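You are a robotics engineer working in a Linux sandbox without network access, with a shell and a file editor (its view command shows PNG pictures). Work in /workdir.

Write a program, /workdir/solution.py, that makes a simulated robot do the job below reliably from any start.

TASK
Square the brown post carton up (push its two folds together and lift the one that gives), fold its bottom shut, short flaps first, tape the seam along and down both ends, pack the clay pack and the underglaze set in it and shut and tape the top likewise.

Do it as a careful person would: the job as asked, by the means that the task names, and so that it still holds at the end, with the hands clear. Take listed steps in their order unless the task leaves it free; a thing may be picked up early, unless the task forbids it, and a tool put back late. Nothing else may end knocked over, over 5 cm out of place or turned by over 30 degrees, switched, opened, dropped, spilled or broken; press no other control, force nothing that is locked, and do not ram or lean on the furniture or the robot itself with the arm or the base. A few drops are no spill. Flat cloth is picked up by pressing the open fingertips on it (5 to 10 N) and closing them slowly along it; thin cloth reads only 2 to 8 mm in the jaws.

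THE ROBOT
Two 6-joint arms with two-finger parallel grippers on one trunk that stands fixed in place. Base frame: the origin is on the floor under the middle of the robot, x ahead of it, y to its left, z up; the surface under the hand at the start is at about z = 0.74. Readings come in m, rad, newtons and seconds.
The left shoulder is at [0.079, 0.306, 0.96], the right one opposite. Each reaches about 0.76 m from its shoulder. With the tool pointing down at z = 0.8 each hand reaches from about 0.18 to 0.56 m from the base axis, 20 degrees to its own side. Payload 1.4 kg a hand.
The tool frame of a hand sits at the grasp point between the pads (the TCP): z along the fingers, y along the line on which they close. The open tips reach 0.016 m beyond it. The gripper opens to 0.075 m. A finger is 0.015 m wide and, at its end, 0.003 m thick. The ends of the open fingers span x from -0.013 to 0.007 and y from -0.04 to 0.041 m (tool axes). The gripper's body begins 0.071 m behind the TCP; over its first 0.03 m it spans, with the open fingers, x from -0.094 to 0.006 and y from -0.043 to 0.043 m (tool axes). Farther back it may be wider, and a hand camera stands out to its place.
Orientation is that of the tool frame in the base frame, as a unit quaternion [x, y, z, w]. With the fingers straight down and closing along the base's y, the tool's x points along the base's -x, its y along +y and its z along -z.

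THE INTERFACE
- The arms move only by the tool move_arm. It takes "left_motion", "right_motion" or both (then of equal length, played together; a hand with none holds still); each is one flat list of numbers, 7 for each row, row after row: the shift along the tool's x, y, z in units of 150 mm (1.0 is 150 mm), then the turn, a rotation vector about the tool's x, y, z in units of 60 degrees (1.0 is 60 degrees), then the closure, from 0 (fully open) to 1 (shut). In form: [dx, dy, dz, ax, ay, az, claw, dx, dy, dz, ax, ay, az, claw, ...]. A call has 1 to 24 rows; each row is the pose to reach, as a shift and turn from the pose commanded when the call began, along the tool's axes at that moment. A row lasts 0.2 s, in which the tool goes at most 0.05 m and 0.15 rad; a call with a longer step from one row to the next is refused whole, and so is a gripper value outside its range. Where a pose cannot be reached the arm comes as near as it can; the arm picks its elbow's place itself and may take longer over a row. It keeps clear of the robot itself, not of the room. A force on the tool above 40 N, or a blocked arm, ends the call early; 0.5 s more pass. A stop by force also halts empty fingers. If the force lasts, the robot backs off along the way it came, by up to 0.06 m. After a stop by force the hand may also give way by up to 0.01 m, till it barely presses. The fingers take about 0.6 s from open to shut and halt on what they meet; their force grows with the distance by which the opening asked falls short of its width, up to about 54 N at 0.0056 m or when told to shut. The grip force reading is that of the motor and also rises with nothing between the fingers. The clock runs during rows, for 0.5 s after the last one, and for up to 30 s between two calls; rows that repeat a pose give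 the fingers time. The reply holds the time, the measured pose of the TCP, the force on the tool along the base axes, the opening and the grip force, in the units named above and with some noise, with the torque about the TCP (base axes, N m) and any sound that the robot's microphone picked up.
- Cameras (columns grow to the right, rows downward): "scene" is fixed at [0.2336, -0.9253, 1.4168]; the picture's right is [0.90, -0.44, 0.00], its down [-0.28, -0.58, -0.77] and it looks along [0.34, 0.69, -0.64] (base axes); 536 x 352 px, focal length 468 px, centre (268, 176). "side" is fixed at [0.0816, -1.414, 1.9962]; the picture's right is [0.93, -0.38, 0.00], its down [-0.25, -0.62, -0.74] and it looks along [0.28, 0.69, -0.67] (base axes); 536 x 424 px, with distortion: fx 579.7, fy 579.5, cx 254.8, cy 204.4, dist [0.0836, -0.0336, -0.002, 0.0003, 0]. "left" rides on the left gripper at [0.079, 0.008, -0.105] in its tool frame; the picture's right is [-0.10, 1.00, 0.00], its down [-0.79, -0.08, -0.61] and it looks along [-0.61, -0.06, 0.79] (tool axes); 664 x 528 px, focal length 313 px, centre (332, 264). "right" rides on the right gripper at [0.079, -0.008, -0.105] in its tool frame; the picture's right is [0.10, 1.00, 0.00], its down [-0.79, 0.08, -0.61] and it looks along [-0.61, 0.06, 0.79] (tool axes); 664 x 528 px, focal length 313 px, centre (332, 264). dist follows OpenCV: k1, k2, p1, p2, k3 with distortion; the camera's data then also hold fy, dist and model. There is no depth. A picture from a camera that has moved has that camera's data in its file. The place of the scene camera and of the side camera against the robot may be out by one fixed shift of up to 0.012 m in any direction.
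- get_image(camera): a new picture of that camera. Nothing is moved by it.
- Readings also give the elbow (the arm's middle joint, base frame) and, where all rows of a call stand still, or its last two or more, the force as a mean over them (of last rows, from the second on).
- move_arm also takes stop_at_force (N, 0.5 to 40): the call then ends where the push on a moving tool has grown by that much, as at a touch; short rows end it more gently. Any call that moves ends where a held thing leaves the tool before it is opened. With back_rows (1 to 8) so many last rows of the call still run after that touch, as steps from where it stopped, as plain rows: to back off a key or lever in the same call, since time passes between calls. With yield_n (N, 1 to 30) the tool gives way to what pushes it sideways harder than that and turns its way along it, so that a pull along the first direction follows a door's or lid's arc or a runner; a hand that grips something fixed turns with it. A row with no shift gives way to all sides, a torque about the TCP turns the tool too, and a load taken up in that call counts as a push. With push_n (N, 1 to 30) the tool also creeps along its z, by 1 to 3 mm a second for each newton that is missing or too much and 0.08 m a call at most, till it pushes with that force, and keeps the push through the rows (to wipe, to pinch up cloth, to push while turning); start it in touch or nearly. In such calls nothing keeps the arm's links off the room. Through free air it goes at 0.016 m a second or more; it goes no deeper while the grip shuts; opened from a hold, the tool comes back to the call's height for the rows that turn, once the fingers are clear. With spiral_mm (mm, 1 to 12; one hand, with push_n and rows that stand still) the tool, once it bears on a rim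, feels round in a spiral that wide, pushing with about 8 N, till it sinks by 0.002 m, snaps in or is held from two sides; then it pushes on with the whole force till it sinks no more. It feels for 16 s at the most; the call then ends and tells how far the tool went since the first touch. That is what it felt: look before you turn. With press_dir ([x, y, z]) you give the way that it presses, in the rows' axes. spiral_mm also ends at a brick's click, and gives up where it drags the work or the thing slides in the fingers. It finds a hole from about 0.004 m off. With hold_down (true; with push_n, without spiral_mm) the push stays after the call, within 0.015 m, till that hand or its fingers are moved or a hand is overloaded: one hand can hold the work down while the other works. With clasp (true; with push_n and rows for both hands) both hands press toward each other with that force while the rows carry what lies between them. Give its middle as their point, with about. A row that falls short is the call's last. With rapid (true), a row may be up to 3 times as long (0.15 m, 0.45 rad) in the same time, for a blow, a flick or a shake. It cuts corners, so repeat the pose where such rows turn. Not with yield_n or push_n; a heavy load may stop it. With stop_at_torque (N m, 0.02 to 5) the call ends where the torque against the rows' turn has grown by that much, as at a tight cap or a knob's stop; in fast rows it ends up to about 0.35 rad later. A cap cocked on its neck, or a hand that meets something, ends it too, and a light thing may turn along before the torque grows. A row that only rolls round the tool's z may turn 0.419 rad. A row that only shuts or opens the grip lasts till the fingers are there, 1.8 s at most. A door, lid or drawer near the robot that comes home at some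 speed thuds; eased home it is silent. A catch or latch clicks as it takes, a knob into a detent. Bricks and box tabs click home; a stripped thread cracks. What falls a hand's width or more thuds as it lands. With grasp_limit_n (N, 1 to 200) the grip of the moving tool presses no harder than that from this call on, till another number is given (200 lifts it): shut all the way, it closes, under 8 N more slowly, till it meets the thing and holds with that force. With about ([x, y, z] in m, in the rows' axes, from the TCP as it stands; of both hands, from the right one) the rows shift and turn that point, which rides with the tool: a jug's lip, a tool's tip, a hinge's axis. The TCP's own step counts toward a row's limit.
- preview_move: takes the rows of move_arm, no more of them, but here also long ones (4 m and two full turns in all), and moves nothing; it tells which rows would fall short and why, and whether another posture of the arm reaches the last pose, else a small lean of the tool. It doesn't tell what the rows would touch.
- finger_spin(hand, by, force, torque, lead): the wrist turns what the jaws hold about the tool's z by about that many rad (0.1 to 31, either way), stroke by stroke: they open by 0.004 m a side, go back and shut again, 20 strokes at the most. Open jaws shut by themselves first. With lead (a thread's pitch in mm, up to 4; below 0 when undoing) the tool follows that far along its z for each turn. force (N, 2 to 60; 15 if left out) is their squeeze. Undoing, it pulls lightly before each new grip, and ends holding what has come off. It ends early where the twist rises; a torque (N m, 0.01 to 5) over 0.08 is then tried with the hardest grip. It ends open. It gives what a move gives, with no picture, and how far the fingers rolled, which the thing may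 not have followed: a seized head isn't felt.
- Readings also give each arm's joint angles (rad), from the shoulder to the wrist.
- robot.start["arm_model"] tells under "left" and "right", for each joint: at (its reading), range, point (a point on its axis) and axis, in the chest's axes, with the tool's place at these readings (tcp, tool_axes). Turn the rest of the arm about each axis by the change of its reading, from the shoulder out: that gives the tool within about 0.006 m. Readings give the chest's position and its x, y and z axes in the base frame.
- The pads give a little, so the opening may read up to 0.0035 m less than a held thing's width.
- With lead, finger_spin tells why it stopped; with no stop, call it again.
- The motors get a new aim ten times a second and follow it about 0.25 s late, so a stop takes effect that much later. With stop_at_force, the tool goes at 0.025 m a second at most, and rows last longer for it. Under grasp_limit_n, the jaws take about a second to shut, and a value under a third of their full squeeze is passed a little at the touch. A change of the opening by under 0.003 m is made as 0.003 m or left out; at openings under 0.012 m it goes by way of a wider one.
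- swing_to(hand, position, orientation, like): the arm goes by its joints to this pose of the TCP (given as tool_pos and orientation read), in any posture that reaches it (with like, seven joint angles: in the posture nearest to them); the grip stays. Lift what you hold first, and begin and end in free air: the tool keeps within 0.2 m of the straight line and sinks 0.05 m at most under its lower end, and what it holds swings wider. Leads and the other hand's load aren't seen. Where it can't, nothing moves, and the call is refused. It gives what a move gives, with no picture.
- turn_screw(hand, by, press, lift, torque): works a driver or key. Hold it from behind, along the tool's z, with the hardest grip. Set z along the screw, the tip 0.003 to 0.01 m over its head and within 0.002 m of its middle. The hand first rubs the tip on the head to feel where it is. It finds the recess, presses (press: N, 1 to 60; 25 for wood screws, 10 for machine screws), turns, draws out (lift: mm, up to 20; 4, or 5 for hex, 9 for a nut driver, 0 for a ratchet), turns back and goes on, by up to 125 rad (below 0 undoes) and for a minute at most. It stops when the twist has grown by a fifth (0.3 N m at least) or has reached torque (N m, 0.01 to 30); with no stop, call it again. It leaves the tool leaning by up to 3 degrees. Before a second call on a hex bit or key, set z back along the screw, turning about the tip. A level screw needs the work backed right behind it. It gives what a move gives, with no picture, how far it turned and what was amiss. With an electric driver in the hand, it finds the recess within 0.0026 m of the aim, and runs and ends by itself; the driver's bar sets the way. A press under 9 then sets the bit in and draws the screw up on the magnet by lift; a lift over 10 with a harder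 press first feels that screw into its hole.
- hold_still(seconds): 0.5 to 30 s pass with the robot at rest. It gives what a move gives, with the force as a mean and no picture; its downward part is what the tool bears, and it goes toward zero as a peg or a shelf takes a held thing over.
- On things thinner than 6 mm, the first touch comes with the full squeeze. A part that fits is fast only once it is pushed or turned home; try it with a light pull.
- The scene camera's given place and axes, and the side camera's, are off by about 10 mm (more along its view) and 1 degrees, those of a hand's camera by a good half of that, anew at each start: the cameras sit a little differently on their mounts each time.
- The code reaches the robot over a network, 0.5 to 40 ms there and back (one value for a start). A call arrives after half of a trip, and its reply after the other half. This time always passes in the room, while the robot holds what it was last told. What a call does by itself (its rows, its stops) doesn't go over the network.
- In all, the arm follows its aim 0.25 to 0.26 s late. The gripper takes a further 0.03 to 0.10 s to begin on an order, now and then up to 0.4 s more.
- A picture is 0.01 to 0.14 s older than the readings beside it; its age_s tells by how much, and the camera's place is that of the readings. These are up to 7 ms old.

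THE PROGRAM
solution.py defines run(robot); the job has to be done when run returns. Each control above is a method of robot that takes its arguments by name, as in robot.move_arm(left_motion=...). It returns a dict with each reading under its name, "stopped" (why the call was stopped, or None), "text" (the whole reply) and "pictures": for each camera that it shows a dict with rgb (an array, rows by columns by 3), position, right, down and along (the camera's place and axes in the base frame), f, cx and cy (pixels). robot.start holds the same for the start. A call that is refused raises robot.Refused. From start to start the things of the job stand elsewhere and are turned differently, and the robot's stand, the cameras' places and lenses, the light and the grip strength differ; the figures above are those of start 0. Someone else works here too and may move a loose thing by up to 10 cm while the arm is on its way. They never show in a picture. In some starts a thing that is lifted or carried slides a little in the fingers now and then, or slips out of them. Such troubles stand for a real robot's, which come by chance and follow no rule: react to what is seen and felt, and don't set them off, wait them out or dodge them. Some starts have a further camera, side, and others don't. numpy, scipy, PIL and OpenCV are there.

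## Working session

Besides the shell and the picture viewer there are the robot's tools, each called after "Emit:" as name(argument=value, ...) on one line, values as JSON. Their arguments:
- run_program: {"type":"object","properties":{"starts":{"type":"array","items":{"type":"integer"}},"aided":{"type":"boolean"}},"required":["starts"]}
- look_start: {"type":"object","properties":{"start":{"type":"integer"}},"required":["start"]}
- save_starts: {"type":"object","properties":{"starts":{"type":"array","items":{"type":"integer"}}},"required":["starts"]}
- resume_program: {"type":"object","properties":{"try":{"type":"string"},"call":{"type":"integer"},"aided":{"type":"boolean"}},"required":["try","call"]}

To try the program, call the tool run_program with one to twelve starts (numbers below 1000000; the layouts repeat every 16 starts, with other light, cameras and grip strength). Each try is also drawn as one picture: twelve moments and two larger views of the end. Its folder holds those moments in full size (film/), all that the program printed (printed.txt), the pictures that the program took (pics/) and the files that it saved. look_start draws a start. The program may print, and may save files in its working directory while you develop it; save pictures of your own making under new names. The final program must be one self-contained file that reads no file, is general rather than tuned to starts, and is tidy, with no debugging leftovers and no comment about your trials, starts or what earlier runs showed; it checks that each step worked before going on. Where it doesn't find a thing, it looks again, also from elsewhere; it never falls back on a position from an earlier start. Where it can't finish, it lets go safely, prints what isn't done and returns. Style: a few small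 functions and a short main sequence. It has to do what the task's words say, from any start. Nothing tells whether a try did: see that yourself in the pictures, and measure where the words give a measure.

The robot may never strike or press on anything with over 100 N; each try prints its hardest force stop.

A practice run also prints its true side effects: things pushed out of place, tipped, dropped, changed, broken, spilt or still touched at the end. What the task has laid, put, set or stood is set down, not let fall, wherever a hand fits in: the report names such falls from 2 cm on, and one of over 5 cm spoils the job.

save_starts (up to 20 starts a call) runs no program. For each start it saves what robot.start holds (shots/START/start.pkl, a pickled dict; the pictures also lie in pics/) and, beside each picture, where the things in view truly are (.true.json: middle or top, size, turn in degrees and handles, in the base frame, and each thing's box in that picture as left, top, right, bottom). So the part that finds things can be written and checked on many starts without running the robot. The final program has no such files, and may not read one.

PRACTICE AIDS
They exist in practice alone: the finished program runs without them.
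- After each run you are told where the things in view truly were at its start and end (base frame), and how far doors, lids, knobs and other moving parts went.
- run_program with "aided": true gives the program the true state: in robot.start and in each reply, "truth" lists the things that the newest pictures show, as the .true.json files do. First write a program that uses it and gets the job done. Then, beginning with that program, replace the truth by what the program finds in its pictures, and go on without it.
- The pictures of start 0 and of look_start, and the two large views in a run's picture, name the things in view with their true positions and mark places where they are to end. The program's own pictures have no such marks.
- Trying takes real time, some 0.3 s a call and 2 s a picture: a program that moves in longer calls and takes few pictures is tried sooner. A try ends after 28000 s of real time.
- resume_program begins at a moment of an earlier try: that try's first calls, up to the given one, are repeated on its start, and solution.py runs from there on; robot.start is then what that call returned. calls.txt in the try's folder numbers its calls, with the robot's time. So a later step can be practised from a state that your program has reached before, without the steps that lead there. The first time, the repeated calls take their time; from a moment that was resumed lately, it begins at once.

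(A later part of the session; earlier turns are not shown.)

```bash
mkdir -p /workdir/dev; cd /workdir/dev; cat > base.py <<'E'
import numpy as np, cv2
from scipy.spatial.transform import Rotation as Rot

def unit(v):
    v = np.asarray(v, float); return v / np.linalg.norm(v)
def rot(v): return Rot.from_rotvec(np.asarray(v, float)).as_matrix()
def rotvec(R): return Rot.from_matrix(R).as_rotvec()
def pose(p, R):
    T = np.eye(4); T[:3, :3] = R; T[:3, 3] = p; return T
def aim(z, x):
    z = unit(z); x = np.asarray(x, float); x = unit(x - z * (x @ z))
    return np.column_stack([x, np.cross(z, x), z])
def blend(A, B, s):
    return pose(A[:3, 3] + s * (B[:3, 3] - A[:3, 3]), A[:3, :3] @ rot(s * rotvec(A[:3, :3].T @ B[:3, :3])))

class Kin:
    def __init__(s, m, chest=(0, 0, 0.96)):
        k = [0, 1, 3, 4, 5, 6]
        s.at = np.array(m['at'])[k]; s.rng = np.array(m['range'])[k]
        s.pt = np.array(m['point'])[k] + chest
        s.ax = np.array([unit(m['axis'][i]) for i in k])
        s.T0 = pose(np.array(m['tcp']) + chest, Rot.from_matrix(np.array(m['tool_axes']).T).as_matrix())
    def fk(s, q, full=False):
        T = np.eye(4); P = []; A = []
        for i in range(6):
            P.append(T[:3, :3] @ s.pt[i] + T[:3, 3]); A.append(T[:3, :3] @ s.ax[i])
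            R = cv2.Rodrigues(s.ax[i] * (q[i] - s.at[i]))[0]
            T = T @ pose(s.pt[i] - R @ s.pt[i], R)
        T = T @ s.T0
        return (T, np.array(P), np.array(A)) if full else T
    def ik(s, G, q, n=60):
        q = np.array(q, float)
        for _ in range(n):
            T, P, A = s.fk(q, True)
            e = np.r_[G[:3, 3] - T[:3, 3], 0.2 * cv2.Rodrigues(G[:3, :3] @ T[:3, :3].T)[0].ravel()]
            if np.linalg.norm(e) < 1e-4: break
            J = np.vstack([np.cross(A, T[:3, 3] - P).T, 0.2 * A.T])
            dq = np.linalg.solve(J.T @ J + 1e-4 * np.eye(6), J.T @ e)
            q = np.clip(q + dq * min(1, 0.4 / np.abs(dq).max()), s.rng[:, 0], s.rng[:, 1])
        return q, np.linalg.norm(e)
E
python3 -c "
from base import *
import pickle
d=pickle.load(open('../shots/0/start.pkl','rb'))
np.set_printoptions(precision=4,suppress=True)
for h in ['left','right']:
    k=Kin(d['arm_model'][h]); print(k.T0)
    T,P,A=k.fk([0,0,np.pi/2,0,np.pi/2,0],True); print(T);print(P);print(A)
"

```

```text
[[-1.     -0.0043 -0.0042  0.2997]
 [-0.0043  0.9999  0.0091  0.3993]
 [ 0.0042  0.0091 -0.9999  0.9517]
 [ 0.      0.      0.      1.    ]]
[[-0.0001  0.0001  1.      0.5653]
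 [-0.      1.     -0.0001  0.2999]
 [-1.     -0.     -0.0001  1.2399]
 [ 0.      0.      0.      1.    ]]
[[0.06   0.3    0.9191]
 [0.08   0.3    0.96  ]
 [0.08   0.2999 1.224 ]
 [0.325  0.2999 1.284 ]
 [0.399  0.3    1.3235]
 [0.4343 0.2999 1.284 ]]
[[ 0.      0.     -1.    ]
 [ 0.0001  1.      0.    ]
 [ 0.0001  1.      0.    ]
 [ 0.0001  1.      0.    ]
 [ 0.0001 -0.      1.    ]
 [-1.      0.0001  0.0001]]
[[-1.      0.0002  0.003   0.3707]
 [ 0.0003  1.      0.0079 -0.2929]
 [-0.003   0.0079 -1.      0.9522]
 [ 0.      0.      0.      1.    ]]
[[-0.     -0.0001  1.      0.5654]
 [-0.      1.      0.0001 -0.3   ]
 [-1.     -0.     -0.      1.24  ]
 [ 0.      0.      0.      1.    ]]
[[ 0.06   -0.3     0.9191]
 [ 0.08   -0.2999  0.96  ]
 [ 0.08   -0.3     1.224 ]
 [ 0.325  -0.3     1.2841]
 [ 0.3991 -0.3     1.3235]
 [ 0.4343 -0.2999  1.284 ]]
[[ 0.      0.      1.    ]
 [-0.0001  1.      0.    ]
 [-0.0001  1.     -0.    ]
 [-0.0001  1.     -0.    ]
 [ 0.0001  0.     -1.    ]
 [ 1.      0.0001 -0.    ]]
```

```bash
cd /workdir/dev; cat > base.py <<'E'
import numpy as np, cv2
from scipy.spatial.transform import Rotation as Rot
np.set_printoptions(precision=4, suppress=True, linewidth=200)
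X, Y, Z = np.eye(3)
rad = np.radians
def unit(v):
    v = np.asarray(v, float); return v / np.linalg.norm(v)
def rot(v): return cv2.Rodrigues(np.asarray(v, float))[0]
def rotvec(R): return Rot.from_matrix(R).as_rotvec()
def pose(p, R):
    T = np.eye(4); T[:3, :3] = R; T[:3, 3] = p; return T
def aim(z, x):
    z = unit(z); x = np.asarray(x, float); x = unit(x - z * (x @ z))
    return np.column_stack([x, np.cross(z, x), z])
def blend(A, B, s):
    return pose(A[:3, 3] + s * (B[:3, 3] - A[:3, 3]), A[:3, :3] @ rot(s * rotvec(A[:3, :3].T @ B[:3, :3])))
def moved(T, d): return pose(T[:3, 3] + d, T[:3, :3])
LO = np.array([-2.583, -1.536, 0.035, -1.536, 0.035, -2.059]); HI = np.array([3.019, 2.059, 3.054, 1.536, 3.107, 2.059])
def ik(hand, T):
    """joint angles, and least margin to a joint's end (negative: out of reach)"""
    sg = 1 if hand == 'right' else -1
    x, z = T[:3, 0], T[:3, 2]
    w = T[:3, 3] - 0.1663 * z - 0.044 * x - [0.06, -0.3 * sg, 0.96]
    a = np.arctan2(w[1], w[0]); r = np.array([np.cos(a), np.sin(a), 0]); n = np.cross(Z, r)
    side = np.arcsin(np.clip(z @ n, -1, 1)); pitch = np.arctan2(-z[2], z @ r)
    d = np.cos(pitch) * r - np.sin(pitch) * Z
    w4 = w - 0.074 * d - 0.02 * r
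    D = np.linalg.norm(w4); l1, l2 = 0.264, 0.2523
    c = (D * D - l1 * l1 - l2 * l2) / (2 * l1 * l2)
    e = np.arccos(np.clip(c, -1, 1))
    q2 = np.arctan2(w4 @ r, w4[2]) - np.arctan2(l2 * np.sin(e), l1 + l2 * np.cos(e))
    q3 = e + 0.2402
    q4 = pitch - (q2 + q3 - np.pi / 2)
    x0 = np.cross(n, d)
    roll = np.arctan2(np.cross(x0, x) @ z, x0 @ x)
    q = np.array([sg * a, q2, q3, q4, np.pi / 2 - sg * side, sg * roll])
    return q, min((q - LO).min(), (HI - q).min(), (l1 + l2 - D) * 10)

class Arm:
    def __init__(s, robot, hand):
        s.robot, s.hand = robot, hand
        s.read(robot.start); s.cmd = s.T.copy(); s.claw = 0.0 if s.width > 0.07 else 1.0
    def read(s, r):
        h = s.hand
        s.T = pose(r[h + '_tool_pos'], Rot.from_quat(r[h + '_orientation']).as_matrix())
        s.F = np.array(r[h + '_contact_force']); s.width = r[h + '_width']; s.q = np.array(r[h + '_joint angles'])[[0, 1, 3, 4, 5, 6]]
        s.M = np.array(r[h + '_ft_torque']); s.grip = r[h + '_gripper_force']
    def row(s, T, claw):
        R = s.cmd[:3, :3]
        return [*(R.T @ (T[:3, 3] - s.cmd[:3, 3]) / 0.15), *(rotvec(R.T @ T[:3, :3]) / (np.pi / 3)), claw]

def line(A, B, step=0.04, turn=0.14):
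    n = max(1, int(np.ceil(max(np.linalg.norm(B[:3, 3] - A[:3, 3]) / step, np.linalg.norm(rotvec(A[:3, :3].T @ B[:3, :3])) / turn))))
    return [blend(A, B, (i + 1) / n) for i in range(n)]
def path(A, Ts, **k):
    out = []
    for B in Ts:
        out += line(A, B, **k); A = B
    return out

class Bot:
    def __init__(s, robot):
        s.robot = robot; s.L = Arm(robot, 'left'); s.R = Arm(robot, 'right'); s.last = robot.start
    def take(s, r):
        s.L.read(r); s.R.read(r); s.last = r; return r
    def play(s, L=None, R=None, **kw):
        plans = [(a, list(p)) for a, p in ((s.L, L), (s.R, R)) if p]
        n = max(len(p) for a, p in plans)
        for a, p in plans: p += [p[-1]] * (n - len(p))
        for i in range(0, n, 24):
            args = {a.hand + '_motion': [float(v) for T in p[i:i + 24] for v in a.row(T, a.claw)] for a, p in plans}
            r = s.take(s.robot.move_arm(**args, **kw))
            for a, p in plans: a.cmd = p[i:i + 24][-1].copy()
            if r['stopped']:
                print('STOPPED', r['text'])
                for a, p in plans: a.cmd = a.T.copy()
                break
        return r
    def go(s, a, *Ts, step=0.04, turn=0.14, **kw):
        return s.play(**{'L' if a is s.L else 'R': path(a.cmd, Ts, step=step, turn=turn)}, **kw)
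    def look(s, cam):
        r = s.robot.get_image(camera=cam)
        return r['pictures'][cam]
def err(a):
    return 'dp', (a.T[:3, 3] - a.cmd[:3, 3]) * 1000, 'dr', np.degrees(rotvec(a.T[:3, :3] @ a.cmd[:3, :3].T)), 'F', a.F
E
python3 -c "
from base import *
import pickle
for s in range(3):
  d=pickle.load(open(f'../shots/{s}/start.pkl','rb'))
  for h in ['left','right']:
    T=pose(d[h+'_tool_pos'], Rot.from_quat(d[h+'_orientation']).as_matrix())
    print(ik(h,T), d[h+'_joint angles'])
"
cat > mk.sh <<'E'
#!/bin/bash
cd /workdir/dev; cat "$@" > ../solution.py
E
chmod +x mk.sh
cat > e1.py <<'E'

def cam_pose(eye, at, up_hint):
    # tool pose whose camera looks from eye at 'at'
    al = unit(np.array(at) - eye)
    Rc = aim(al, up_hint)   # x = picture up
    Rt = Rc @ aim([-0.61, 0, 0.79], [0.79, 0, 0.61]).T
    return pose(np.array(eye) - Rt @ [0.079, 0, -0.105], Rt)

def run(robot):
    print([m for m in dir(robot) if not m.startswith('_')])
    b = Bot(robot); R, L = b.R, b.L
    down = aim(-Z, -X)
    r = b.go(R, pose([0.40, -0.55, 0.95], down)); print(r['text'], list(r), list(r['pictures'])); print(*err(R))
    r = robot.get_image(camera='right'); print(r['text'], list(r))
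    for eye, at in [([0.50, -0.58, 0.99], [0.56, -0.60, 0.76]), ([0.52, -0.43, 0.93], [0.62, -0.60, 0.76]), ([0.50, -0.72, 0.95], [0.63, -0.60, 0.76]), ([0.45, -0.35, 1.02], [0.85, -0.35, 0.87])]:
        T = cam_pose(np.array(eye), at, [-1, 0, 0] if at[0] < 0.8 else [0, 0, -1])
        print(T, ik('right', T))
        r = b.go(R, T); print(*err(R), R.q)
        b.look('right')
E
./mk.sh base.py e1.py
python3 -c "
exec(open('../solution.py').read())
for eye, at in [([0.50, -0.58, 0.99], [0.56, -0.60, 0.76]), ([0.52, -0.43, 0.93], [0.62, -0.60, 0.76]), ([0.50, -0.72, 0.95], [0.63, -0.60, 0.76]), ([0.45, -0.35, 1.02], [0.85, -0.35, 0.87])]:
    T = cam_pose(np.array(eye), at, [-1, 0, 0] if at[0] < 0.8 else [0, 0, -1]); print(T[:3,3],T[:3,2],ik('right',T))
"
```

```text
(array([-0.3327,  0.1157,  1.8157,  1.2113,  1.5797, -0.3287]), np.float64(0.32467099138800837)) [-0.332, 0.115, 0.0, 1.817, 1.211, 1.581, -0.328]
(array([0.0163, 0.3164, 1.5669, 1.2542, 1.5629, 0.0163]), np.float64(0.2818489127522499)) [0.016, 0.318, 0.0, 1.566, 1.255, 1.564, 0.016]
(array([-0.6271,  0.4332,  1.3983,  1.2975,  1.5814, -0.6252]), np.float64(0.23850526512592674)) [-0.627, 0.435, 0.0, 1.396, 1.299, 1.581, -0.625]
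(array([-0.5742,  0.0836,  1.7749,  1.2826,  1.5752, -0.5742]), np.float64(0.253350305930663)) [-0.576, 0.084, 0.0, 1.773, 1.285, 1.574, -0.574]
(array([-0.357 ,  0.124 ,  1.8131,  1.2066,  1.5823, -0.355 ]), np.float64(0.3294315538189012)) [-0.356, 0.126, 0.0, 1.812, 1.208, 1.583, -0.354]
(array([0.0325, 0.2381, 1.5736, 1.3297, 1.5628, 0.0305]), np.float64(0.2062844226582583)) [0.033, 0.237, 0.0, 1.574, 1.33, 1.562, 0.031]
[ 0.5315 -0.5911  0.8629] [-0.3924 -0.0797 -0.9163] (array([-0.4507,  1.4051,  0.2402,  1.8309,  1.8159, -0.3913]), np.float64(-1.381799023835456))
[ 0.5689 -0.5162  0.8438] [-0.2603 -0.6827 -0.6827] (array([-0.1842,  1.4678,  0.2402,  1.623 ,  2.373 ,  0.0059]), np.float64(-0.8576983234045965))
[ 0.5644 -0.6588  0.8531] [-0.1327  0.5293 -0.838 ] (array([-0.6614,  1.4446,  0.2402,  1.9307,  1.228 , -0.7836]), np.float64(-2.257650987953709))
[ 0.5724 -0.35    0.9723] [ 0.5265  0.     -0.8502] (array([-0.1077,  0.6288,  1.0774,  0.8835,  1.5142, -0.0917]), np.float64(0.4455914844452685))
```

```bash
cd /workdir/dev; cat > e1.py <<'E'

def view_pose(eye, at, up_hint, off=20):
    al = unit(np.array(at) - eye)
    Rc = aim(al, up_hint)
    a = rad(37.6 - off)
    Rt = Rc @ aim([-np.sin(a), 0, np.cos(a)], [1, 0, 0]).T
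    return pose(np.array(eye) - Rt @ [0.079, 0, -0.105], Rt)
VIEWS = [([0.42, -0.52, 0.98], [0.53, -0.61, 0.76], [-1, 0, 0], 25), ([0.48, -0.47, 0.94], [0.64, -0.58, 0.76], [0, 0, -1], 20), ([0.45, -0.68, 0.95], [0.64, -0.58, 0.76], [0, 0, -1], 20),([0.54, -0.36, 0.90], [0.64, -0.58, 0.77], [0, 0, -1], 20), ([0.45, -0.35, 1.02], [0.85, -0.35, 0.87], [0, 0, -1], 15)]
def run(robot):
    print([m for m in dir(robot) if not m.startswith('_')])
    b = Bot(robot); R, L = b.R, b.L
    down = aim(-Z, -X)
    r = b.go(R, pose([0.40, -0.55, 0.95], down)); print(r['text'], list(r), list(r['pictures'])); print(*err(R))
    r = robot.get_image(camera='right'); print(r['text'], list(r))
    for eye, at, up, off in VIEWS:
        T = view_pose(np.array(eye), at, up, off)
        r = b.go(R, T); print(*err(R), R.q)
        b.look('right')
E
./mk.sh base.py e1.py
python3 -c "
exec(open('../solution.py').read())
for eye, at,up,off in VIEWS:
    T = view_pose(np.array(eye), at, up,off); print(T[:3,3],T[:3,2],ik('right',T))
"
```

```text
[ 0.5195 -0.5525  0.9005] [ 0.2119 -0.37   -0.9045] (array([-0.3815,  0.892 ,  0.9063,  0.9892,  1.8385, -0.4719]), np.float64(0.28352166603491435))
[ 0.5793 -0.5383  0.8877] [ 0.4066 -0.2796 -0.8698] (array([-0.416 ,  0.9871,  0.7717,  0.8742,  1.6623,  0.1625]), np.float64(0.1811695252689488))
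[ 0.5577 -0.6233  0.9005] [ 0.4544  0.2391 -0.8581] (array([-0.6489,  1.2497,  0.2402,  1.4035,  1.087 , -1.0718]), np.float64(-0.4601209650953475))
[ 0.5937 -0.4782  0.8796] [ 0.2881 -0.6338 -0.7179] (array([-0.2008,  0.8752,  1.0759,  0.6729,  2.1695,  0.7803]), np.float64(0.4439948850592501))
[ 0.5806 -0.35    1.0058] [ 0.7295  0.     -0.684 ] (array([-0.1159,  0.414 ,  1.394 ,  0.5194,  1.4863, -0.0795]), np.float64(0.8351078163471154))
```

Emit:
run_program(starts=[0], aided=true)

```text
start 0: the program ran to its end; ended at 12 s after 12 calls; force stops 0; side effects: none; picture: runs/002_start0/film.png
truly, at the start (base frame, m): brown post carton middle [0.484, -0.213, 0.742], turned -57.0 degrees; clay pack middle [0.518, 0.013, 0.757], turned 63.0 degrees; brown post carton inside top [0.446, -0.237, 0.818], turned -57.0 degrees; underglaze set middle [0.677, -0.013, 0.758], turned 25.0 degrees; brown post carton left bottom flap middle [0.394, -0.23, 0.748], turned to 0.0 degrees (shut 90.0, open 0.0); brown post carton front bottom flap middle [0.409, -0.261, 0.742], turned to 0.0 degrees (shut 90.0, open 0.0); brown post carton left wall middle [0.465, -0.183, 0.748], turned to 2.0 degrees (shut 90.0, open 0.0); brown post carton back bottom flap middle [0.491, -0.387, 0.751], turned to 0.0 degrees (shut 90.0, open 0.0); brown post carton right bottom flap middle [0.514, -0.414, 0.744], turned to -0.0 degrees (shut 90.0, open 0.0); brown post carton back wall middle [0.566, -0.339, 0.751], turned to 178.0 degrees (shut 90.0, open 0.0); brown post carton left top flap middle [0.536, -0.137, 0.748], turned to 0.0 degrees (shut 90.0, open 0.0); brown post carton front top flap middle [0.558, -0.164, 0.742], turned to 0.0 degrees (shut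 90.0, open 0.0); brown post carton back top flap middle [0.64, -0.29, 0.751], turned to 0.0 degrees (shut 90.0, open 0.0); red tape gun middle [0.53, -0.615, 0.769], turned 9.0 degrees
truly, at the end (base frame, m): clay pack middle [0.518, 0.013, 0.757], turned 63.0 degrees; brown post carton inside top [0.446, -0.237, 0.818], turned -57.0 degrees; underglaze set middle [0.677, -0.013, 0.758], turned 25.0 degrees; brown post carton back wall middle [0.566, -0.339, 0.751], turned to 178.0 degrees (shut 90.0, open 0.0); brown post carton right bottom flap middle [0.514, -0.414, 0.744], turned to -0.0 degrees (shut 90.0, open 0.0); brown post carton back bottom flap middle [0.491, -0.387, 0.751], turned to 0.0 degrees (shut 90.0, open 0.0); brown post carton back top flap middle [0.64, -0.29, 0.751], turned to 0.0 degrees (shut 90.0, open 0.0); red tape gun middle [0.53, -0.615, 0.769], turned 9.0 degrees; carton leaflet middle [0.875, -0.425, 0.873], turned -88.0 degrees; brown post carton front bottom flap middle [0.409, -0.261, 0.742], turned to 0.0 degrees (shut 90.0, open 0.0); brown post carton front top flap middle [0.558, -0.164, 0.742], turned to 0.0 degrees (shut 90.0, open 0.0); brown post carton left wall middle [0.465, -0.183, 0.748], turned to 2.0 degrees (shut 90.0, open 0.0); brown post carton left bottom flap middle [0.394, -0.23, 0.748], turned to 0.0 degrees (shut 90.0, open 0.0); brown post carton left top flap middle [0.536, -0.137, 0.748], turned to 0.0 degrees (shut 90.0, open 0.0)
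truly, parts that move: brown post carton left bottom flap turns from 90 (shut) to 0 (open) degrees: 0 at the start, 0 to 0 on the way, 0 at the end; brown post carton front bottom flap turns from 90 (shut) to 0 (open) degrees: 0 at the start, 0 to 0 on the way, 0 at the end; brown post carton left wall turns from 90 (shut) to 0 (open) degrees: 2 at the start, 2 to 2 on the way, 2 at the end; brown post carton back bottom flap turns from 90 (shut) to 0 (open) degrees: 0 at the start, 0 to 0 on the way, 0 at the end; brown post carton right bottom flap turns from 90 (shut) to 0 (open) degrees: -0 at the start, -0 to -0 on the way, -0 at the end; brown post carton back wall turns from 90 (shut) to 0 (open) degrees: 178 at the start, 178 to 178 on the way, 178 at the end; brown post carton left top flap turns from 90 (shut) to 0 (open) degrees: 0 at the start, 0 to 0 on the way, 0 at the end; brown post carton front top flap turns from 90 (shut) to 0 (open) degrees: 0 at the start, 0 to 0 on the way, 0 at the end
['Refused', 'start']
time: 2.0
left_tool_pos: [0.2998, 0.3994, 0.9518]
left_orientation: [-0.002, 1.0, 0.004, -0.002]
left_contact_force: [0.1, -0.4, 1.2]
left_ft_torque: [0.03, -0.03, 0.04]
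left_width: 0.075
left_gripper_force: 0.0
left_joint angles: [-0.332, 0.115, 0.0, 1.815, 1.211, 1.581, -0.328]
left_elbow: [0.1079, 0.3159, 1.2221]
right_tool_pos: [0.4006, -0.549, 0.9532]
right_orientation: [0.002, 1.0, 0.0, 0.004]
right_contact_force: [-4.5, 2.9, -1.4]
right_ft_torque: [0.01, -0.05, 0.0]
right_width: 0.075
right_gripper_force: 0.0
right_joint angles: [-0.576, 0.799, 0.0, 0.812, 1.522, 1.567, -0.572]
right_elbow: [0.2362, -0.4141, 1.1439]
right joints allow a turn about the tool's z of: [0.175, -1.396]
chest position: [-0.0001, -0.0, 0.9599]
chest axes: [[1.0, 0.0, 0.0], [0.0, 1.0, 0.0], [0.0, 0.0, 1.0]] ['stopped', 'text', 'time', 'left_tool_pos', 'left_orientation', 'left_contact_force', 'left_ft_torque', 'left_width', 'left_gripper_force', 'left_joint angles', 'left_elbow', 'right_tool_pos', 'right_orientation', 'right_contact_force', 'right_ft_torque', 'right_width', 'right_gripper_force', 'right_joint angles', 'right_elbow', "right joints allow a turn about the tool's z of", 'chest position', 'chest axes', 'truth', 'pictures'] []
dp [0.6 1.  3.2] dr [-0.     -0.4584 -0.2292] F [-4.5  2.9 -1.4]
taken ['stopped', 'text', 'taken', 'truth', 'pictures']
dp [-1.2551 -1.6845  3.0822] dr [ 0.2174  0.1701 -0.0754] F [1.  0.  0.7] [-0.386  0.895  0.888  1.007  1.834 -0.475]
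dp [0.3825 0.4808 8.2428] dr [-0.6324 -0.0523  0.3211] F [-2.6  1.4  0.1] [-0.412  0.981  0.754  0.892  1.669  0.155]
dp [ 9.0023 37.417  -2.3598] dr [ -0.3948  -0.054  -27.6291] F [-2.3  1.   0.3] [-0.555  1.197  0.318  1.155  1.302 -0.494]
dp [ 31.0839 -40.6247   5.2758] dr [ 3.5685  4.9428 10.7663] F [-1.8  0.5  0.1] [-0.29   1.262  0.286  1.052  1.995  0.531]
dp [ 20.3681 -54.       7.3887] dr [3.3087 5.5554 9.6906] F [-3.2  1.7 -1.1] [-0.265  0.721  0.824  0.934  1.243 -0.293]
```

```bash
cd /workdir; ls runs/002_start0 runs/002_start0/*/; cat runs/002_start0/calls.txt; python3 -c "
import cv2,glob,numpy as np
f=sorted(glob.glob('runs/002_start0/pics/*right.png'))[-6:]
ims=[cv2.imread(i) for i in f]
cv2.imwrite('v/a.png',np.vstack([np.hstack(ims[:3]),np.hstack(ims[3:6])]))"
```

```text
runs/002_start0:
calls.txt
film
film.png
pics
printed.txt
solution.py

runs/002_start0/film/:
00_0s.png
01_0s.png
02_5s.png
03_5s.png
04_5s.png
05_5s.png
06_12s.png
07_12s.png
08_12s.png
09_12s.png
10_12s.png
11_12s.png

runs/002_start0/pics/:
000_left.json
000_left.png
000_right.json
000_right.png
000_scene.json
000_scene.png
000_side.json
000_side.png
002_right.json
002_right.png
004_right.json
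004_right.png
007_right.json
007_right.png
009_right.json
009_right.png
011_right.json
011_right.png
014_right.json
014_right.png
1 2.0 s move_arm
2 2.0 s get_image
3 3.5 s move_arm
4 3.5 s get_image
5 5.2 s move_arm
6 5.2 s get_image
7 6.8 s move_arm
8 6.8 s get_image
9 9.1 s move_arm
10 9.1 s get_image
11 11.6 s move_arm
12 11.6 s get_image
```

View /workdir/v/a.png

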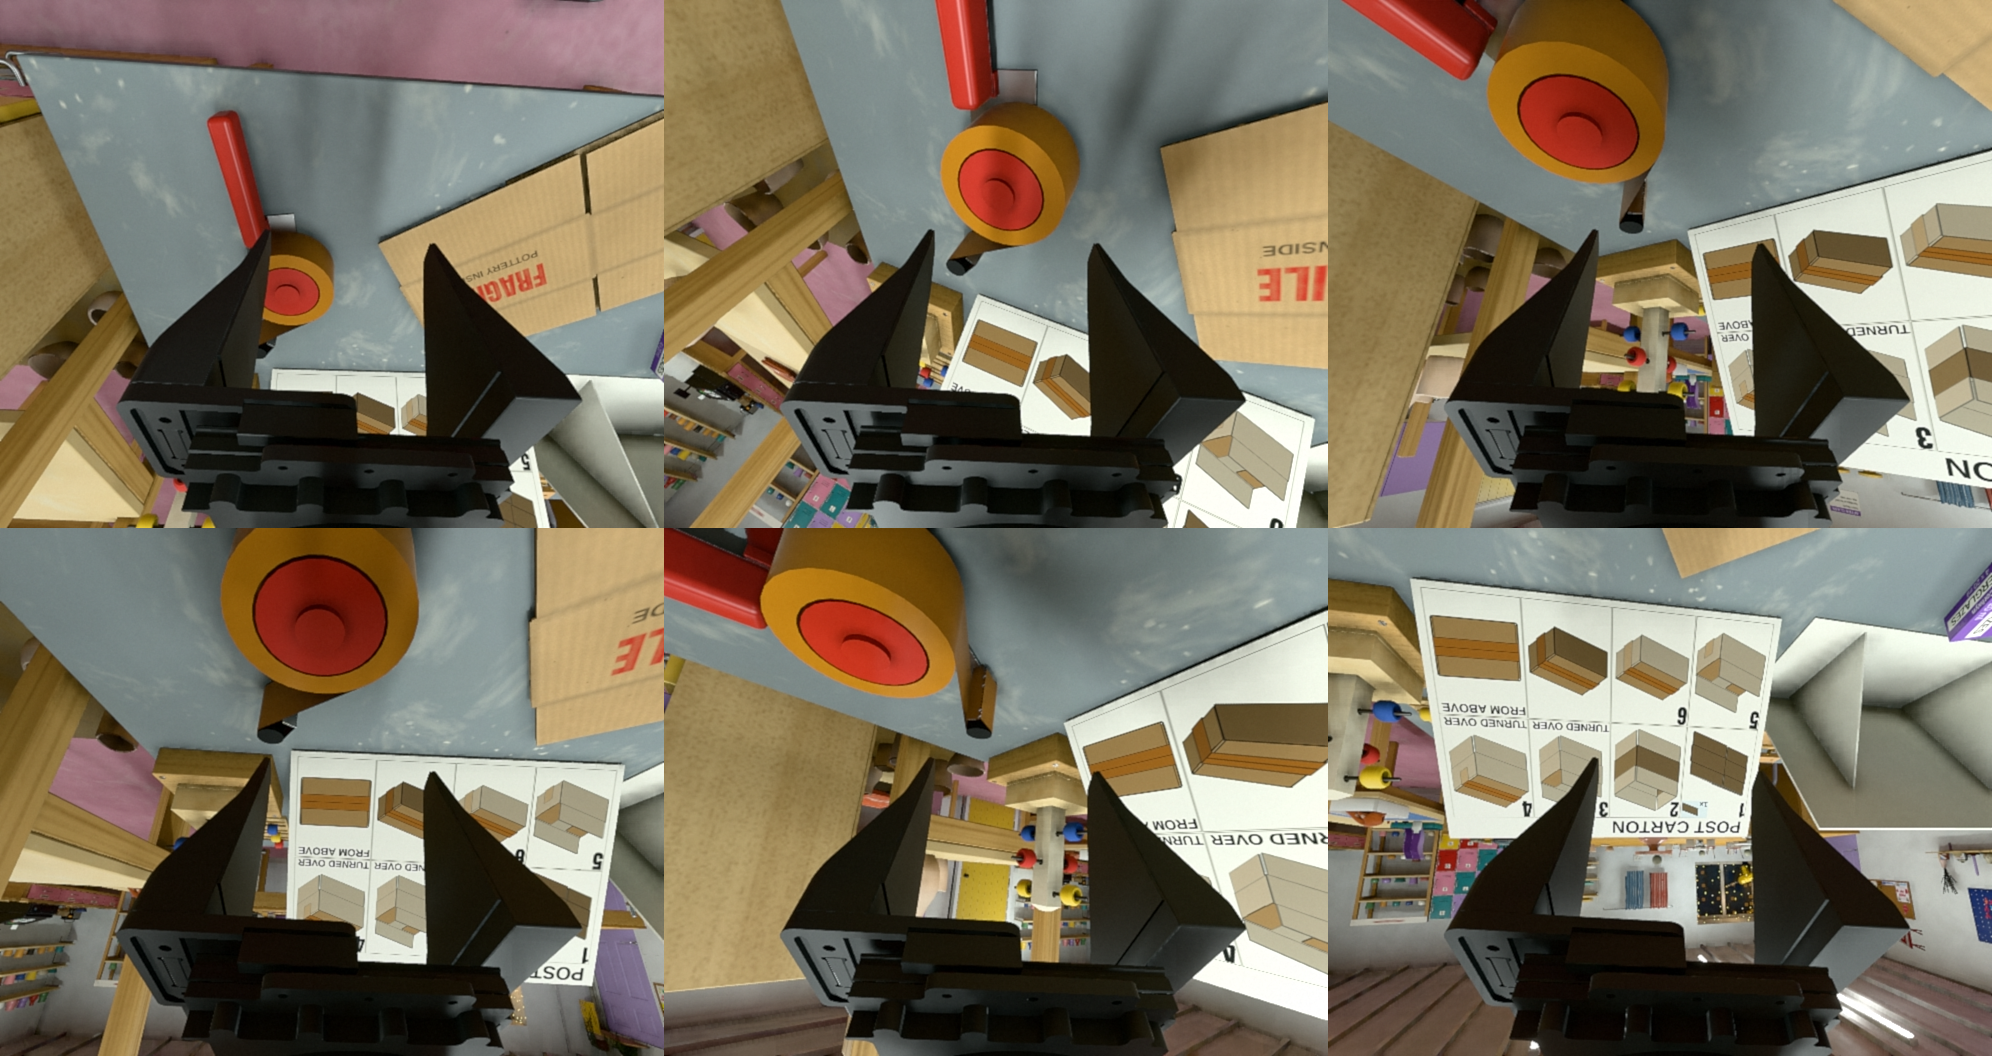

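```bash
cd /workdir; python3 -c "
import cv2,glob,numpy as np
f=sorted(glob.glob('runs/002_start0/pics/*right.png'))[-6:]
ims=[cv2.imread(i) for i in f]
def cr(im,x,y,w=110,k=4): return cv2.resize(im[y-w//2:y+w//2,x-w//2:x+w//2],None,fx=k,fy=k,interpolation=cv2.INTER_CUBIC)
sc=cv2.imread('shots/0/pics/000_scene.png'); sc5=cv2.imread('shots/5/pics/000_scene.png'); sc4=cv2.imread('shots/4/pics/000_scene.png');sc1=cv2.imread('shots/1/pics/000_scene.png')
a=np.hstack([cr(ims[1],305,250),cr(ims[2],305,200),cr(ims[3],280,185),cr(ims[4],310,170)])
b=np.hstack([cr(sc,410,295),cr(sc4,135,275),cr(sc1,205,80),cr(cv2.imread('shots/15/pics/000_scene.png'),325,95)])
g=lambda im:(255*(im/255.)**0.6).astype(np.uint8)
cv2.imwrite('v/a.png',g(np.vstack([a,b])))
cv2.imwrite('v/b.png',cv2.resize(ims[5][40:320,70:460][::-1,::-1],None,fx=3,fy=3,interpolation=cv2.INTER_CUBIC))"
```

```text
(no output)
```

View /workdir/v/a.png

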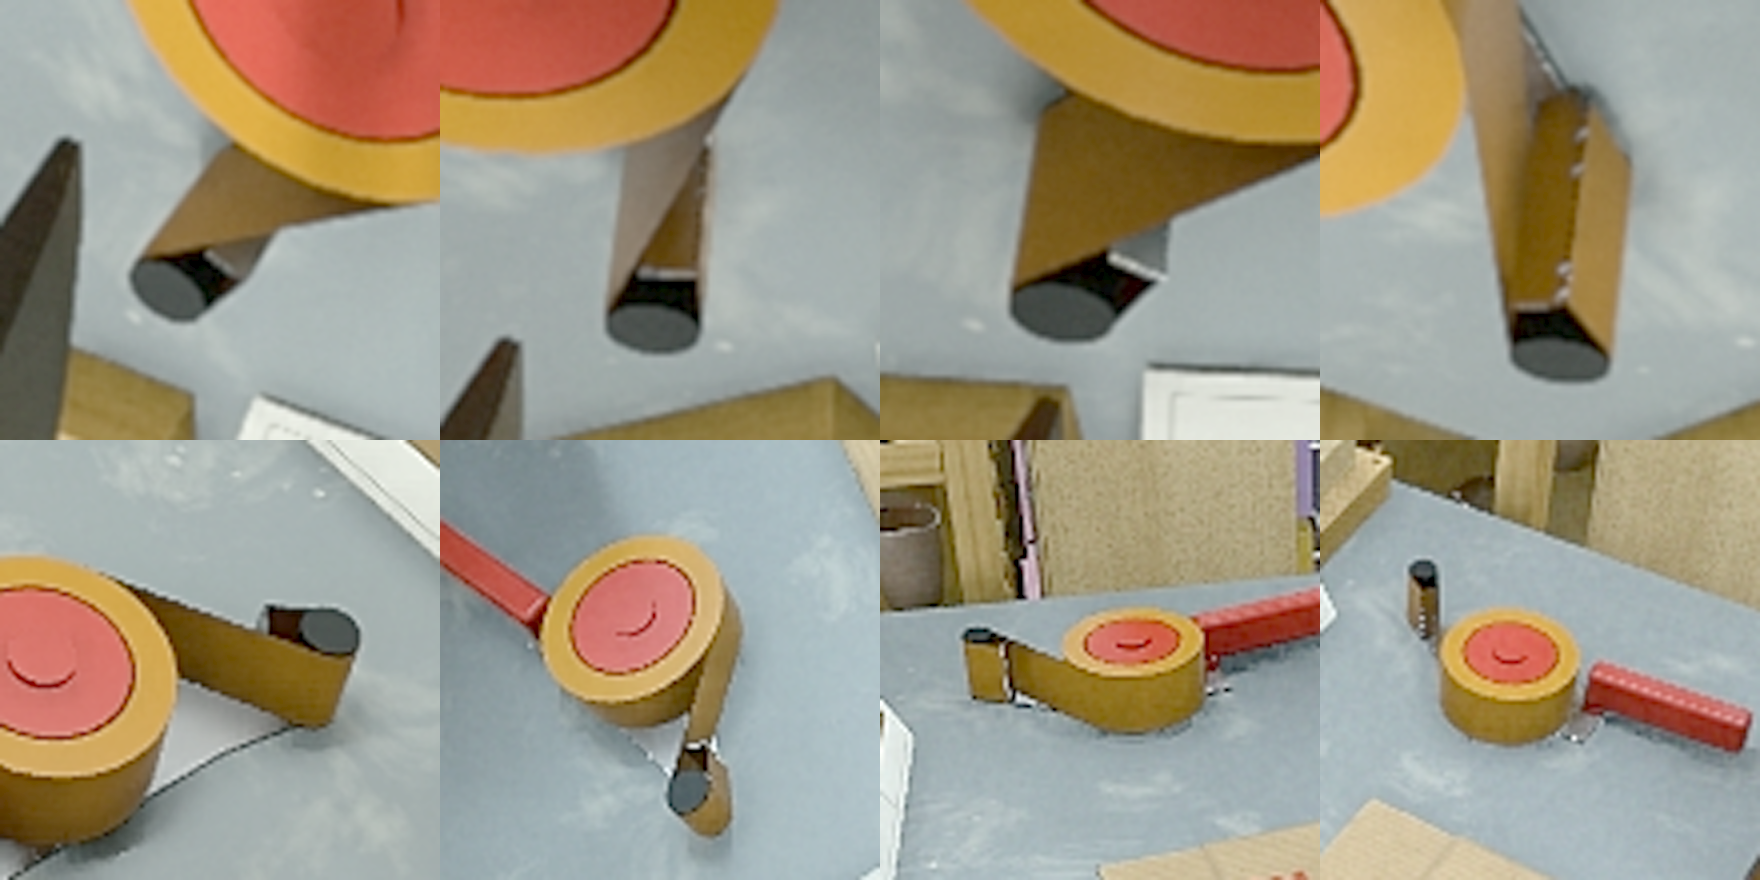

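View /workdir/v/b.png

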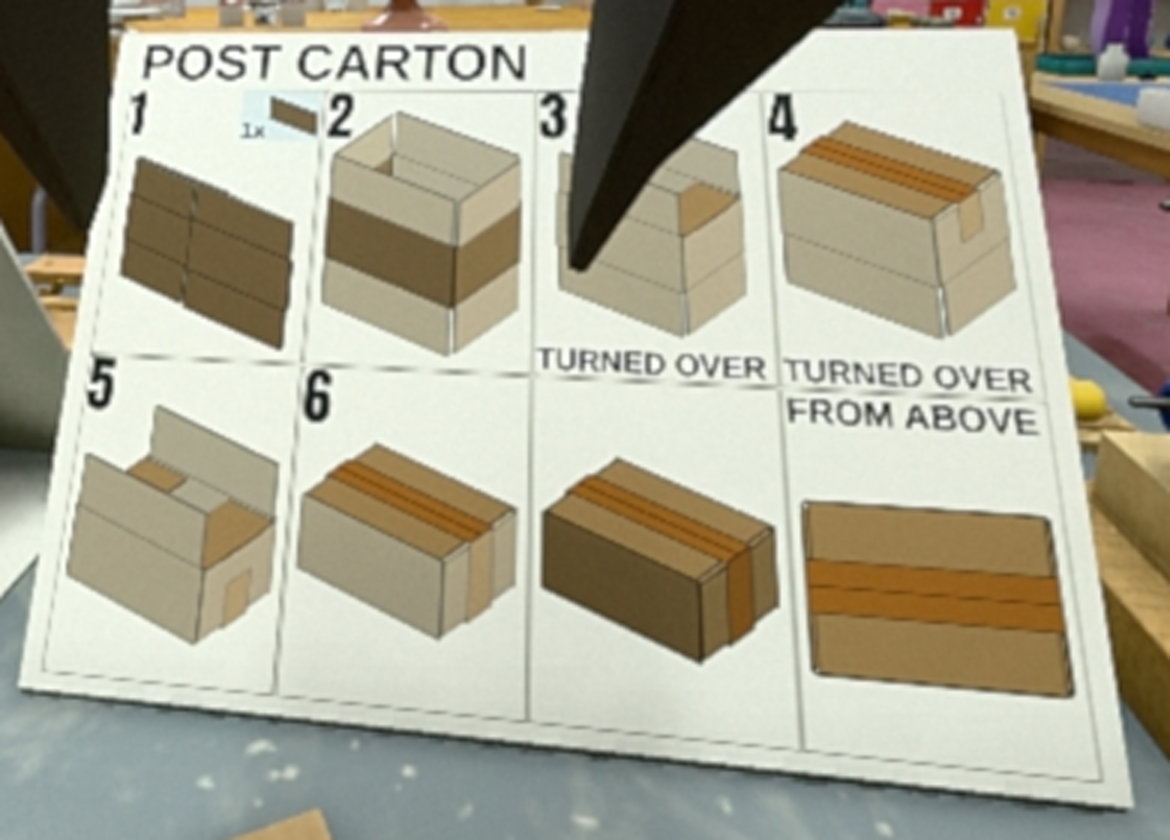

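```bash
cd /workdir/dev; cat > dbg.py <<'E'

def truth(b, cams=('side',)):
    out = {}
    for c in cams:
        r = b.robot.get_image(camera=c)
        for t in r['truth']: out[t['name'].replace('brown post carton ', '')] = t
    return out
def tr(r): return {t['name'].replace('brown post carton ', ''): t for t in r.get('truth', [])}
def show(t, tag=''):
    s = tag + ' '
    for n, v in t.items():
        if 'now' in v and ('flap' in n or 'wall' in n): s += ''.join(w[0] for w in n.split()) + '=%d ' % v['now']
    for n in ('brown post carton', 'red tape gun'):
        if n in t: v = t[n]; s += f"| {n[-6:]} {v['centre']} yaw {v['yaw']} tilt {v['tilt']} "
    print(s)
def st(b, tag=''):
    print(tag, 'L', b.L.T[:3, 3], b.L.F, 'R', b.R.T[:3, 3], b.R.F, [l for l in b.last['text'].split('\n') if 'sound' in l or 'heard' in l])
def tip(p, z, x, back=0.016):
    R = aim(z, x); return pose(np.asarray(p) - back * R[:, 2], R)
def chk(a, *Ts):
    for T in Ts:
        q, m = ik(a.hand, T)
        if m < 0.05: print('LOW MARGIN', a.hand, T[:3, 3], q, m)
E
cat > e2.py <<'E'

def run(robot):
    b = Bot(robot); R, L = b.R, b.L
    c = np.array([0.503, -0.067, 0.74]); yaw = rad(-91); u = np.array([np.cos(yaw), np.sin(yaw), 0]); v = np.cross(Z, u)
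    L.claw = R.claw = 1.0
    zl = unit(0.3 * v + 0.6 * u - 0.75 * Z); zr = unit(0.3 * v - 0.6 * u - 0.75 * Z)
    pl = c - 0.125 * u; pr = c + 0.275 * u
    Tl = lambda p: tip(p, zl, -v); Tr = lambda p: tip(p, zr, -v)
    chk(L, Tl(pl)); chk(R, Tr(pr))
    b.play(L=path(L.cmd, [Tl(pl + 0.15 * Z), Tl(pl + 0.03 * Z)]), R=path(R.cmd, [Tr(pr + 0.15 * Z), Tr(pr + 0.03 * Z)])); st(b, 'above')
    print(*err(L)); print(*err(R))
    b.look('left'); b.look('right')
    for i in range(5):
        h = 0.02 - 0.007 * i
        b.play(L=path(L.cmd, [Tl(pl + h * Z)]), R=path(R.cmd, [Tr(pr + h * Z)])); st(b, 'h %.3f' % h)
    b.look('left'); b.look('right'); show(truth(b, ['scene']))
    b.play(L=path(L.cmd, [Tl(pl + 0.012 * u - 0.004 * Z)], step=0.005), R=path(R.cmd, [Tr(pr - 0.025 * u - 0.002 * Z)], step=0.005)); st(b, 'in')
    b.look('left'); b.look('right'); show(truth(b, ['scene']))
    for th in range(10, 100, 10):
        t = rad(th)
        p = c + 0.11 * u + 0.15 * (np.cos(t) * u + np.sin(t) * Z) + 0.003 * Z + (-0.012 * u - 0.012 * Z) * np.cos(t) - 0.015 * Z * np.sin(t)
        chk(R, Tr(p))
        b.go(R, Tr(p), step=0.01); st(b, th)
        if th % 30 == 0 or th == 10: show(truth(b, ['scene']))
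    b.look('left'); b.look('right')
    b.go(R, moved(R.cmd, 0.06 * u), step=0.01); st(b)
    show(truth(b, ['scene']))
    robot.hold_still(seconds=5)
    show(truth(b, ['scene', 'side']))
E
./mk.sh base.py dbg.py e2.py
cat > /workdir/dev/mon.py <<'E'
#!/usr/bin/env python3
"""mon.py run_dir|last pattern[,pattern] [cols] [scale] : montage to v/a.png"""
import sys, glob, cv2, numpy as np, os
d = sys.argv[1]
if d == 'last': d = sorted(glob.glob('/workdir/runs/*'))[-1]
elif not os.path.isdir(d): d = sorted(glob.glob('/workdir/runs/%s*' % d))[-1]
fs = []
for p in sys.argv[2].split(','):
    sl = slice(None)
    if '@' in p:
        p, s = p.split('@'); sl = slice(*[int(x) if x else None for x in s.split(':')])
    fs += sorted(glob.glob(f'{d}/{p}.png') or glob.glob(f'{d}/pics/*{p}.png'))[sl]
cols = int(sys.argv[3]) if len(sys.argv) > 3 else 3
sc = float(sys.argv[4]) if len(sys.argv) > 4 else 1
crop = [int(x) for x in sys.argv[5].split(',')] if len(sys.argv) > 5 else None
ims = []
for f in fs:
    im = cv2.imread(f)
    if crop: im = im[crop[1]:crop[3], crop[0]:crop[2]]
    im = cv2.resize(im, None, fx=sc, fy=sc, interpolation=cv2.INTER_AREA if sc < 1 else cv2.INTER_CUBIC)
    cv2.putText(im, os.path.basename(f)[:-4], (3, 14), 0, 0.5, (0, 255, 255), 1); ims.append(im)
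h = max(i.shape[0] for i in ims); w = max(i.shape[1] for i in ims)
cols = min(cols, len(ims))
out = np.zeros((h * ((len(ims) + cols - 1) // cols), w * cols, 3), np.uint8)
for k, i in enumerate(ims): out[k // cols * h:k // cols * h + i.shape[0], k % cols * w:k % cols * w + i.shape[1]] = i
cv2.imwrite('/workdir/v/a.png', out); print(d, len(ims), out.shape)
E
chmod +x mon.py
```

```text
(no output)
```

Emit:
run_program(starts=[4], aided=true)

```text
start 4: the program ran to its end; ended at 26 s after 35 calls; force stops 0; side effects: post carton is still touched; post carton right is still touched; post carton left is still touched; picture: runs/003_start4/film.png
truly, at the start (base frame, m): brown post carton middle [0.503, -0.067, 0.742], turned -91.0 degrees; clay pack middle [0.441, 0.291, 0.757], turned -136.0 degrees; brown post carton inside top [0.459, -0.066, 0.818], turned -91.0 degrees; underglaze set middle [0.432, 0.163, 0.758], turned 16.0 degrees; red tape gun middle [0.511, -0.511, 0.769], turned 27.0 degrees; brown post carton left bottom flap middle [0.419, -0.03, 0.748], turned to 0.0 degrees (shut 90.0, open 0.0); brown post carton front bottom flap middle [0.415, -0.065, 0.742], turned to 0.0 degrees (shut 90.0, open 0.0); brown post carton left wall middle [0.504, -0.032, 0.748], turned to 2.0 degrees (shut 90.0, open 0.0); brown post carton right bottom flap middle [0.414, -0.25, 0.744], turned to -0.0 degrees (shut 90.0, open 0.0); brown post carton back bottom flap middle [0.411, -0.215, 0.751], turned to 0.0 degrees (shut 90.0, open 0.0); brown post carton right wall middle [0.499, -0.252, 0.744], turned to 2.0 degrees (shut 90.0, open 0.0); brown post carton left top flap middle [0.589, -0.034, 0.748], turned to 0.0 degrees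 (shut 90.0, open 0.0); brown post carton back wall middle [0.5, -0.217, 0.751], turned to 178.0 degrees (shut 90.0, open 0.0); brown post carton front top flap middle [0.592, -0.069, 0.742], turned to 0.0 degrees (shut 90.0, open 0.0); cloths class drawer middle [0.434, -0.892, 1.005], slid to 0.0 (shut 0.0, open 0.176); kidneys class drawer middle [0.434, -0.892, 0.897], slid to 0.0 (shut 0.0, open 0.176)
truly, at the end (base frame, m): brown post carton middle [0.511, -0.049, 0.785], turned -88.0 degrees; clay pack middle [0.441, 0.291, 0.757], turned -136.0 degrees; brown post carton inside top [0.465, -0.02, 0.855], turned -88.0 degrees; underglaze set middle [0.432, 0.163, 0.758], turned 16.0 degrees; brown post carton left wall middle [0.51, -0.014, 0.777], turned to 2.0 degrees (shut 90.0, open 0.0); brown post carton right wall middle [0.516, -0.218, 0.859], turned to 2.0 degrees (shut 90.0, open 0.0); brown post carton left bottom flap middle [0.425, -0.017, 0.776], turned to 0.0 degrees (shut 90.0, open 0.0); brown post carton right bottom flap middle [0.431, -0.221, 0.858], turned to -0.0 degrees (shut 90.0, open 0.0); brown post carton back wall middle [0.515, -0.183, 0.851], turned to 178.0 degrees (shut 90.0, open 0.0); brown post carton left top flap middle [0.595, -0.011, 0.778], turned to 0.0 degrees (shut 90.0, open 0.0); brown post carton right top flap middle [0.601, -0.215, 0.859], turned to -0.0 degrees (shut 90.0, open 0.0); brown post carton front bottom flap middle [0.422, -0.052, 0.784], turned to -0.0 degrees (shut 90.0, open 0.0); brown post carton back bottom flap middle [0.426, -0.186, 0.85], turned to 0.0 degrees (shut 90.0, open 0.0); brown post carton front top flap middle [0.6, -0.045, 0.785], turned to 0.0 degrees (shut 90.0, open 0.0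); brown post carton back top flap middle [0.604, -0.18, 0.852], turned to 0.0 degrees (shut 90.0, open 0.0); red tape gun middle [0.511, -0.511, 0.769], turned 27.0 degrees
truly, parts that move: brown post carton left bottom flap turns from 90 (shut) to 0 (open) degrees: 0 at the start, 0 to 0 on the way, 0 at the end; brown post carton front bottom flap turns from 90 (shut) to 0 (open) degrees: 0 at the start, 0 to 0 on the way, -0 at the end; brown post carton left wall turns from 90 (shut) to 0 (open) degrees: 2 at the start, 2 to 2 on the way, 2 at the end; brown post carton right bottom flap turns from 90 (shut) to 0 (open) degrees: -0 at the start, -0 to -0 on the way, -0 at the end; brown post carton back bottom flap turns from 90 (shut) to 0 (open) degrees: 0 at the start, 0 to 0 on the way, 0 at the end; brown post carton right wall turns from 90 (shut) to 0 (open) degrees: 2 at the start, 2 to 2 on the way, 2 at the end; brown post carton left top flap turns from 90 (shut) to 0 (open) degrees: 0 at the start, 0 to 0 on the way, 0 at the end; brown post carton back wall turns from 90 (shut) to 0 (open) degrees: 178 at the start, 178 to 178 on the way, 178 at the end
0.0666 0.7538] [-2.5  0.   0.7] R [ 0.4955 -0.3543  0.7559] [-0.2 -0.7  1.3] []
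h -0.008 L [0.5024 0.066  0.7533] [-1.5  0.6  3.4] R [ 0.4957 -0.3534  0.7521] [-0.6  0.2  2.6] []
 lw=2 rw=2 lbf=0 ltf=0 rbf=0 bw=178 fbf=0 ftf=0 bbf=0 btf=0 | carton [0.503, -0.067, 0.742] yaw -91.0 tilt 0 | pe gun [0.511, -0.511, 0.769] yaw 27.0 tilt 0 
in L [0.5012 0.0577 0.7539] [-3.5  1.1  1.4] R [ 0.4992 -0.3375  0.7525] [ 2.1 -3.   0.2] []
 rw=2 lw=2 lbf=0 bw=178 rbf=0 ltf=0 btf=0 fbf=0 bbf=0 ftf=0 | carton [0.503, -0.067, 0.742] yaw -91.0 tilt 0 | pe gun [0.511, -0.511, 0.769] yaw 27.0 tilt 0 
10 L [0.5015 0.0581 0.7536] [-2.1  3.4  2.8] R [ 0.4952 -0.3312  0.7573] [ 2.3 -3.7 -2. ] []
 rw=2 lw=2 lbf=0 bw=178 rbf=0 ltf=0 fbf=0 btf=0 bbf=0 ftf=0 | carton [0.503, -0.063, 0.743] yaw -92.0 tilt 1 | pe gun [0.511, -0.511, 0.769] yaw 27.0 tilt 0 
20 L [0.5015 0.0581 0.7536] [-2.5  2.3  2.4] R [ 0.4977 -0.3294  0.7808] [ 1.8 -4.4 -1.6] []
30 L [0.5015 0.0581 0.7536] [-2.7  2.3  3.5] R [ 0.5005 -0.3259  0.8041] [ 3.  -6.2 -1.4] []
 lw=2 rw=2 lbf=0 bw=178 rbf=0 ltf=0 fbf=0 btf=0 bbf=0 ftf=0 | carton [0.505, -0.062, 0.757] yaw -91.0 tilt 8 | pe gun [0.511, -0.511, 0.769] yaw 27.0 tilt 0 
40 L [0.5016 0.0582 0.7536] [-1.8  3.1  3.1] R [ 0.5051 -0.3208  0.825 ] [ 3.2 -7.2  0.4] []
50 L [0.5018 0.0587 0.7535] [-2.8  2.8  3.6] R [ 0.5095 -0.3147  0.8437] [  2.2 -10.4   0.9] []
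60 L [0.502  0.0595 0.7534] [-2.3  2.6  4.1] R [ 0.5182 -0.3064  0.8638] [  3.4 -11.7   2.2] []
 lw=2 rw=2 lbf=0 rbf=0 bw=178 ltf=0 fbf=0 bbf=0 btf=0 ftf=0 | carton [0.51, -0.057, 0.774] yaw -88.0 tilt 17 | pe gun [0.511, -0.511, 0.769] yaw 27.0 tilt 0 
70 L [0.5023 0.0606 0.7535] [-2.7  4.2  5.2] R [ 0.53   -0.296   0.8819] [  2.9 -13.5   3. ] []
80 L [0.5025 0.0621 0.7534] [-3.5  5.6  5. ] R [ 0.5423 -0.2857  0.8954] [  3.  -14.9   5.1] []
90 L [0.5027 0.0632 0.7536] [-3.7  6.   4.9] R [ 0.5586 -0.2731  0.9109] [  3.3 -17.1   7. ] []
 lw=2 rw=2 lbf=0 rbf=0 ltf=0 bw=178 rtf=0 fbf=0 bbf=0 ftf=0 btf=0 | carton [0.524, -0.045, 0.789] yaw -81.0 tilt 25 | pe gun [0.511, -0.511, 0.769] yaw 27.0 tilt 0 
 L [0.5027 0.0633 0.7536] [-2.9  3.7  4.9] R [ 0.5185 -0.2891  0.8954] [-1.7 -8.1  3.1] []
 lw=2 rw=2 lbf=0 rbf=0 bw=178 ltf=0 rtf=0 fbf=0 bbf=0 ftf=0 btf=0 | carton [0.511, -0.049, 0.785] yaw -88.0 tilt 23 | pe gun [0.511, -0.511, 0.769] yaw 27.0 tilt 0 
 lw=2 rw=2 lbf=0 rbf=0 bw=178 ltf=0 rtf=0 fbf=0 bbf=0 ftf=0 btf=0 | carton [0.511, -0.049, 0.785] yaw -88.0 tilt 23 | pe gun [0.511, -0.511, 0.769] yaw 27.0 tilt 0
```

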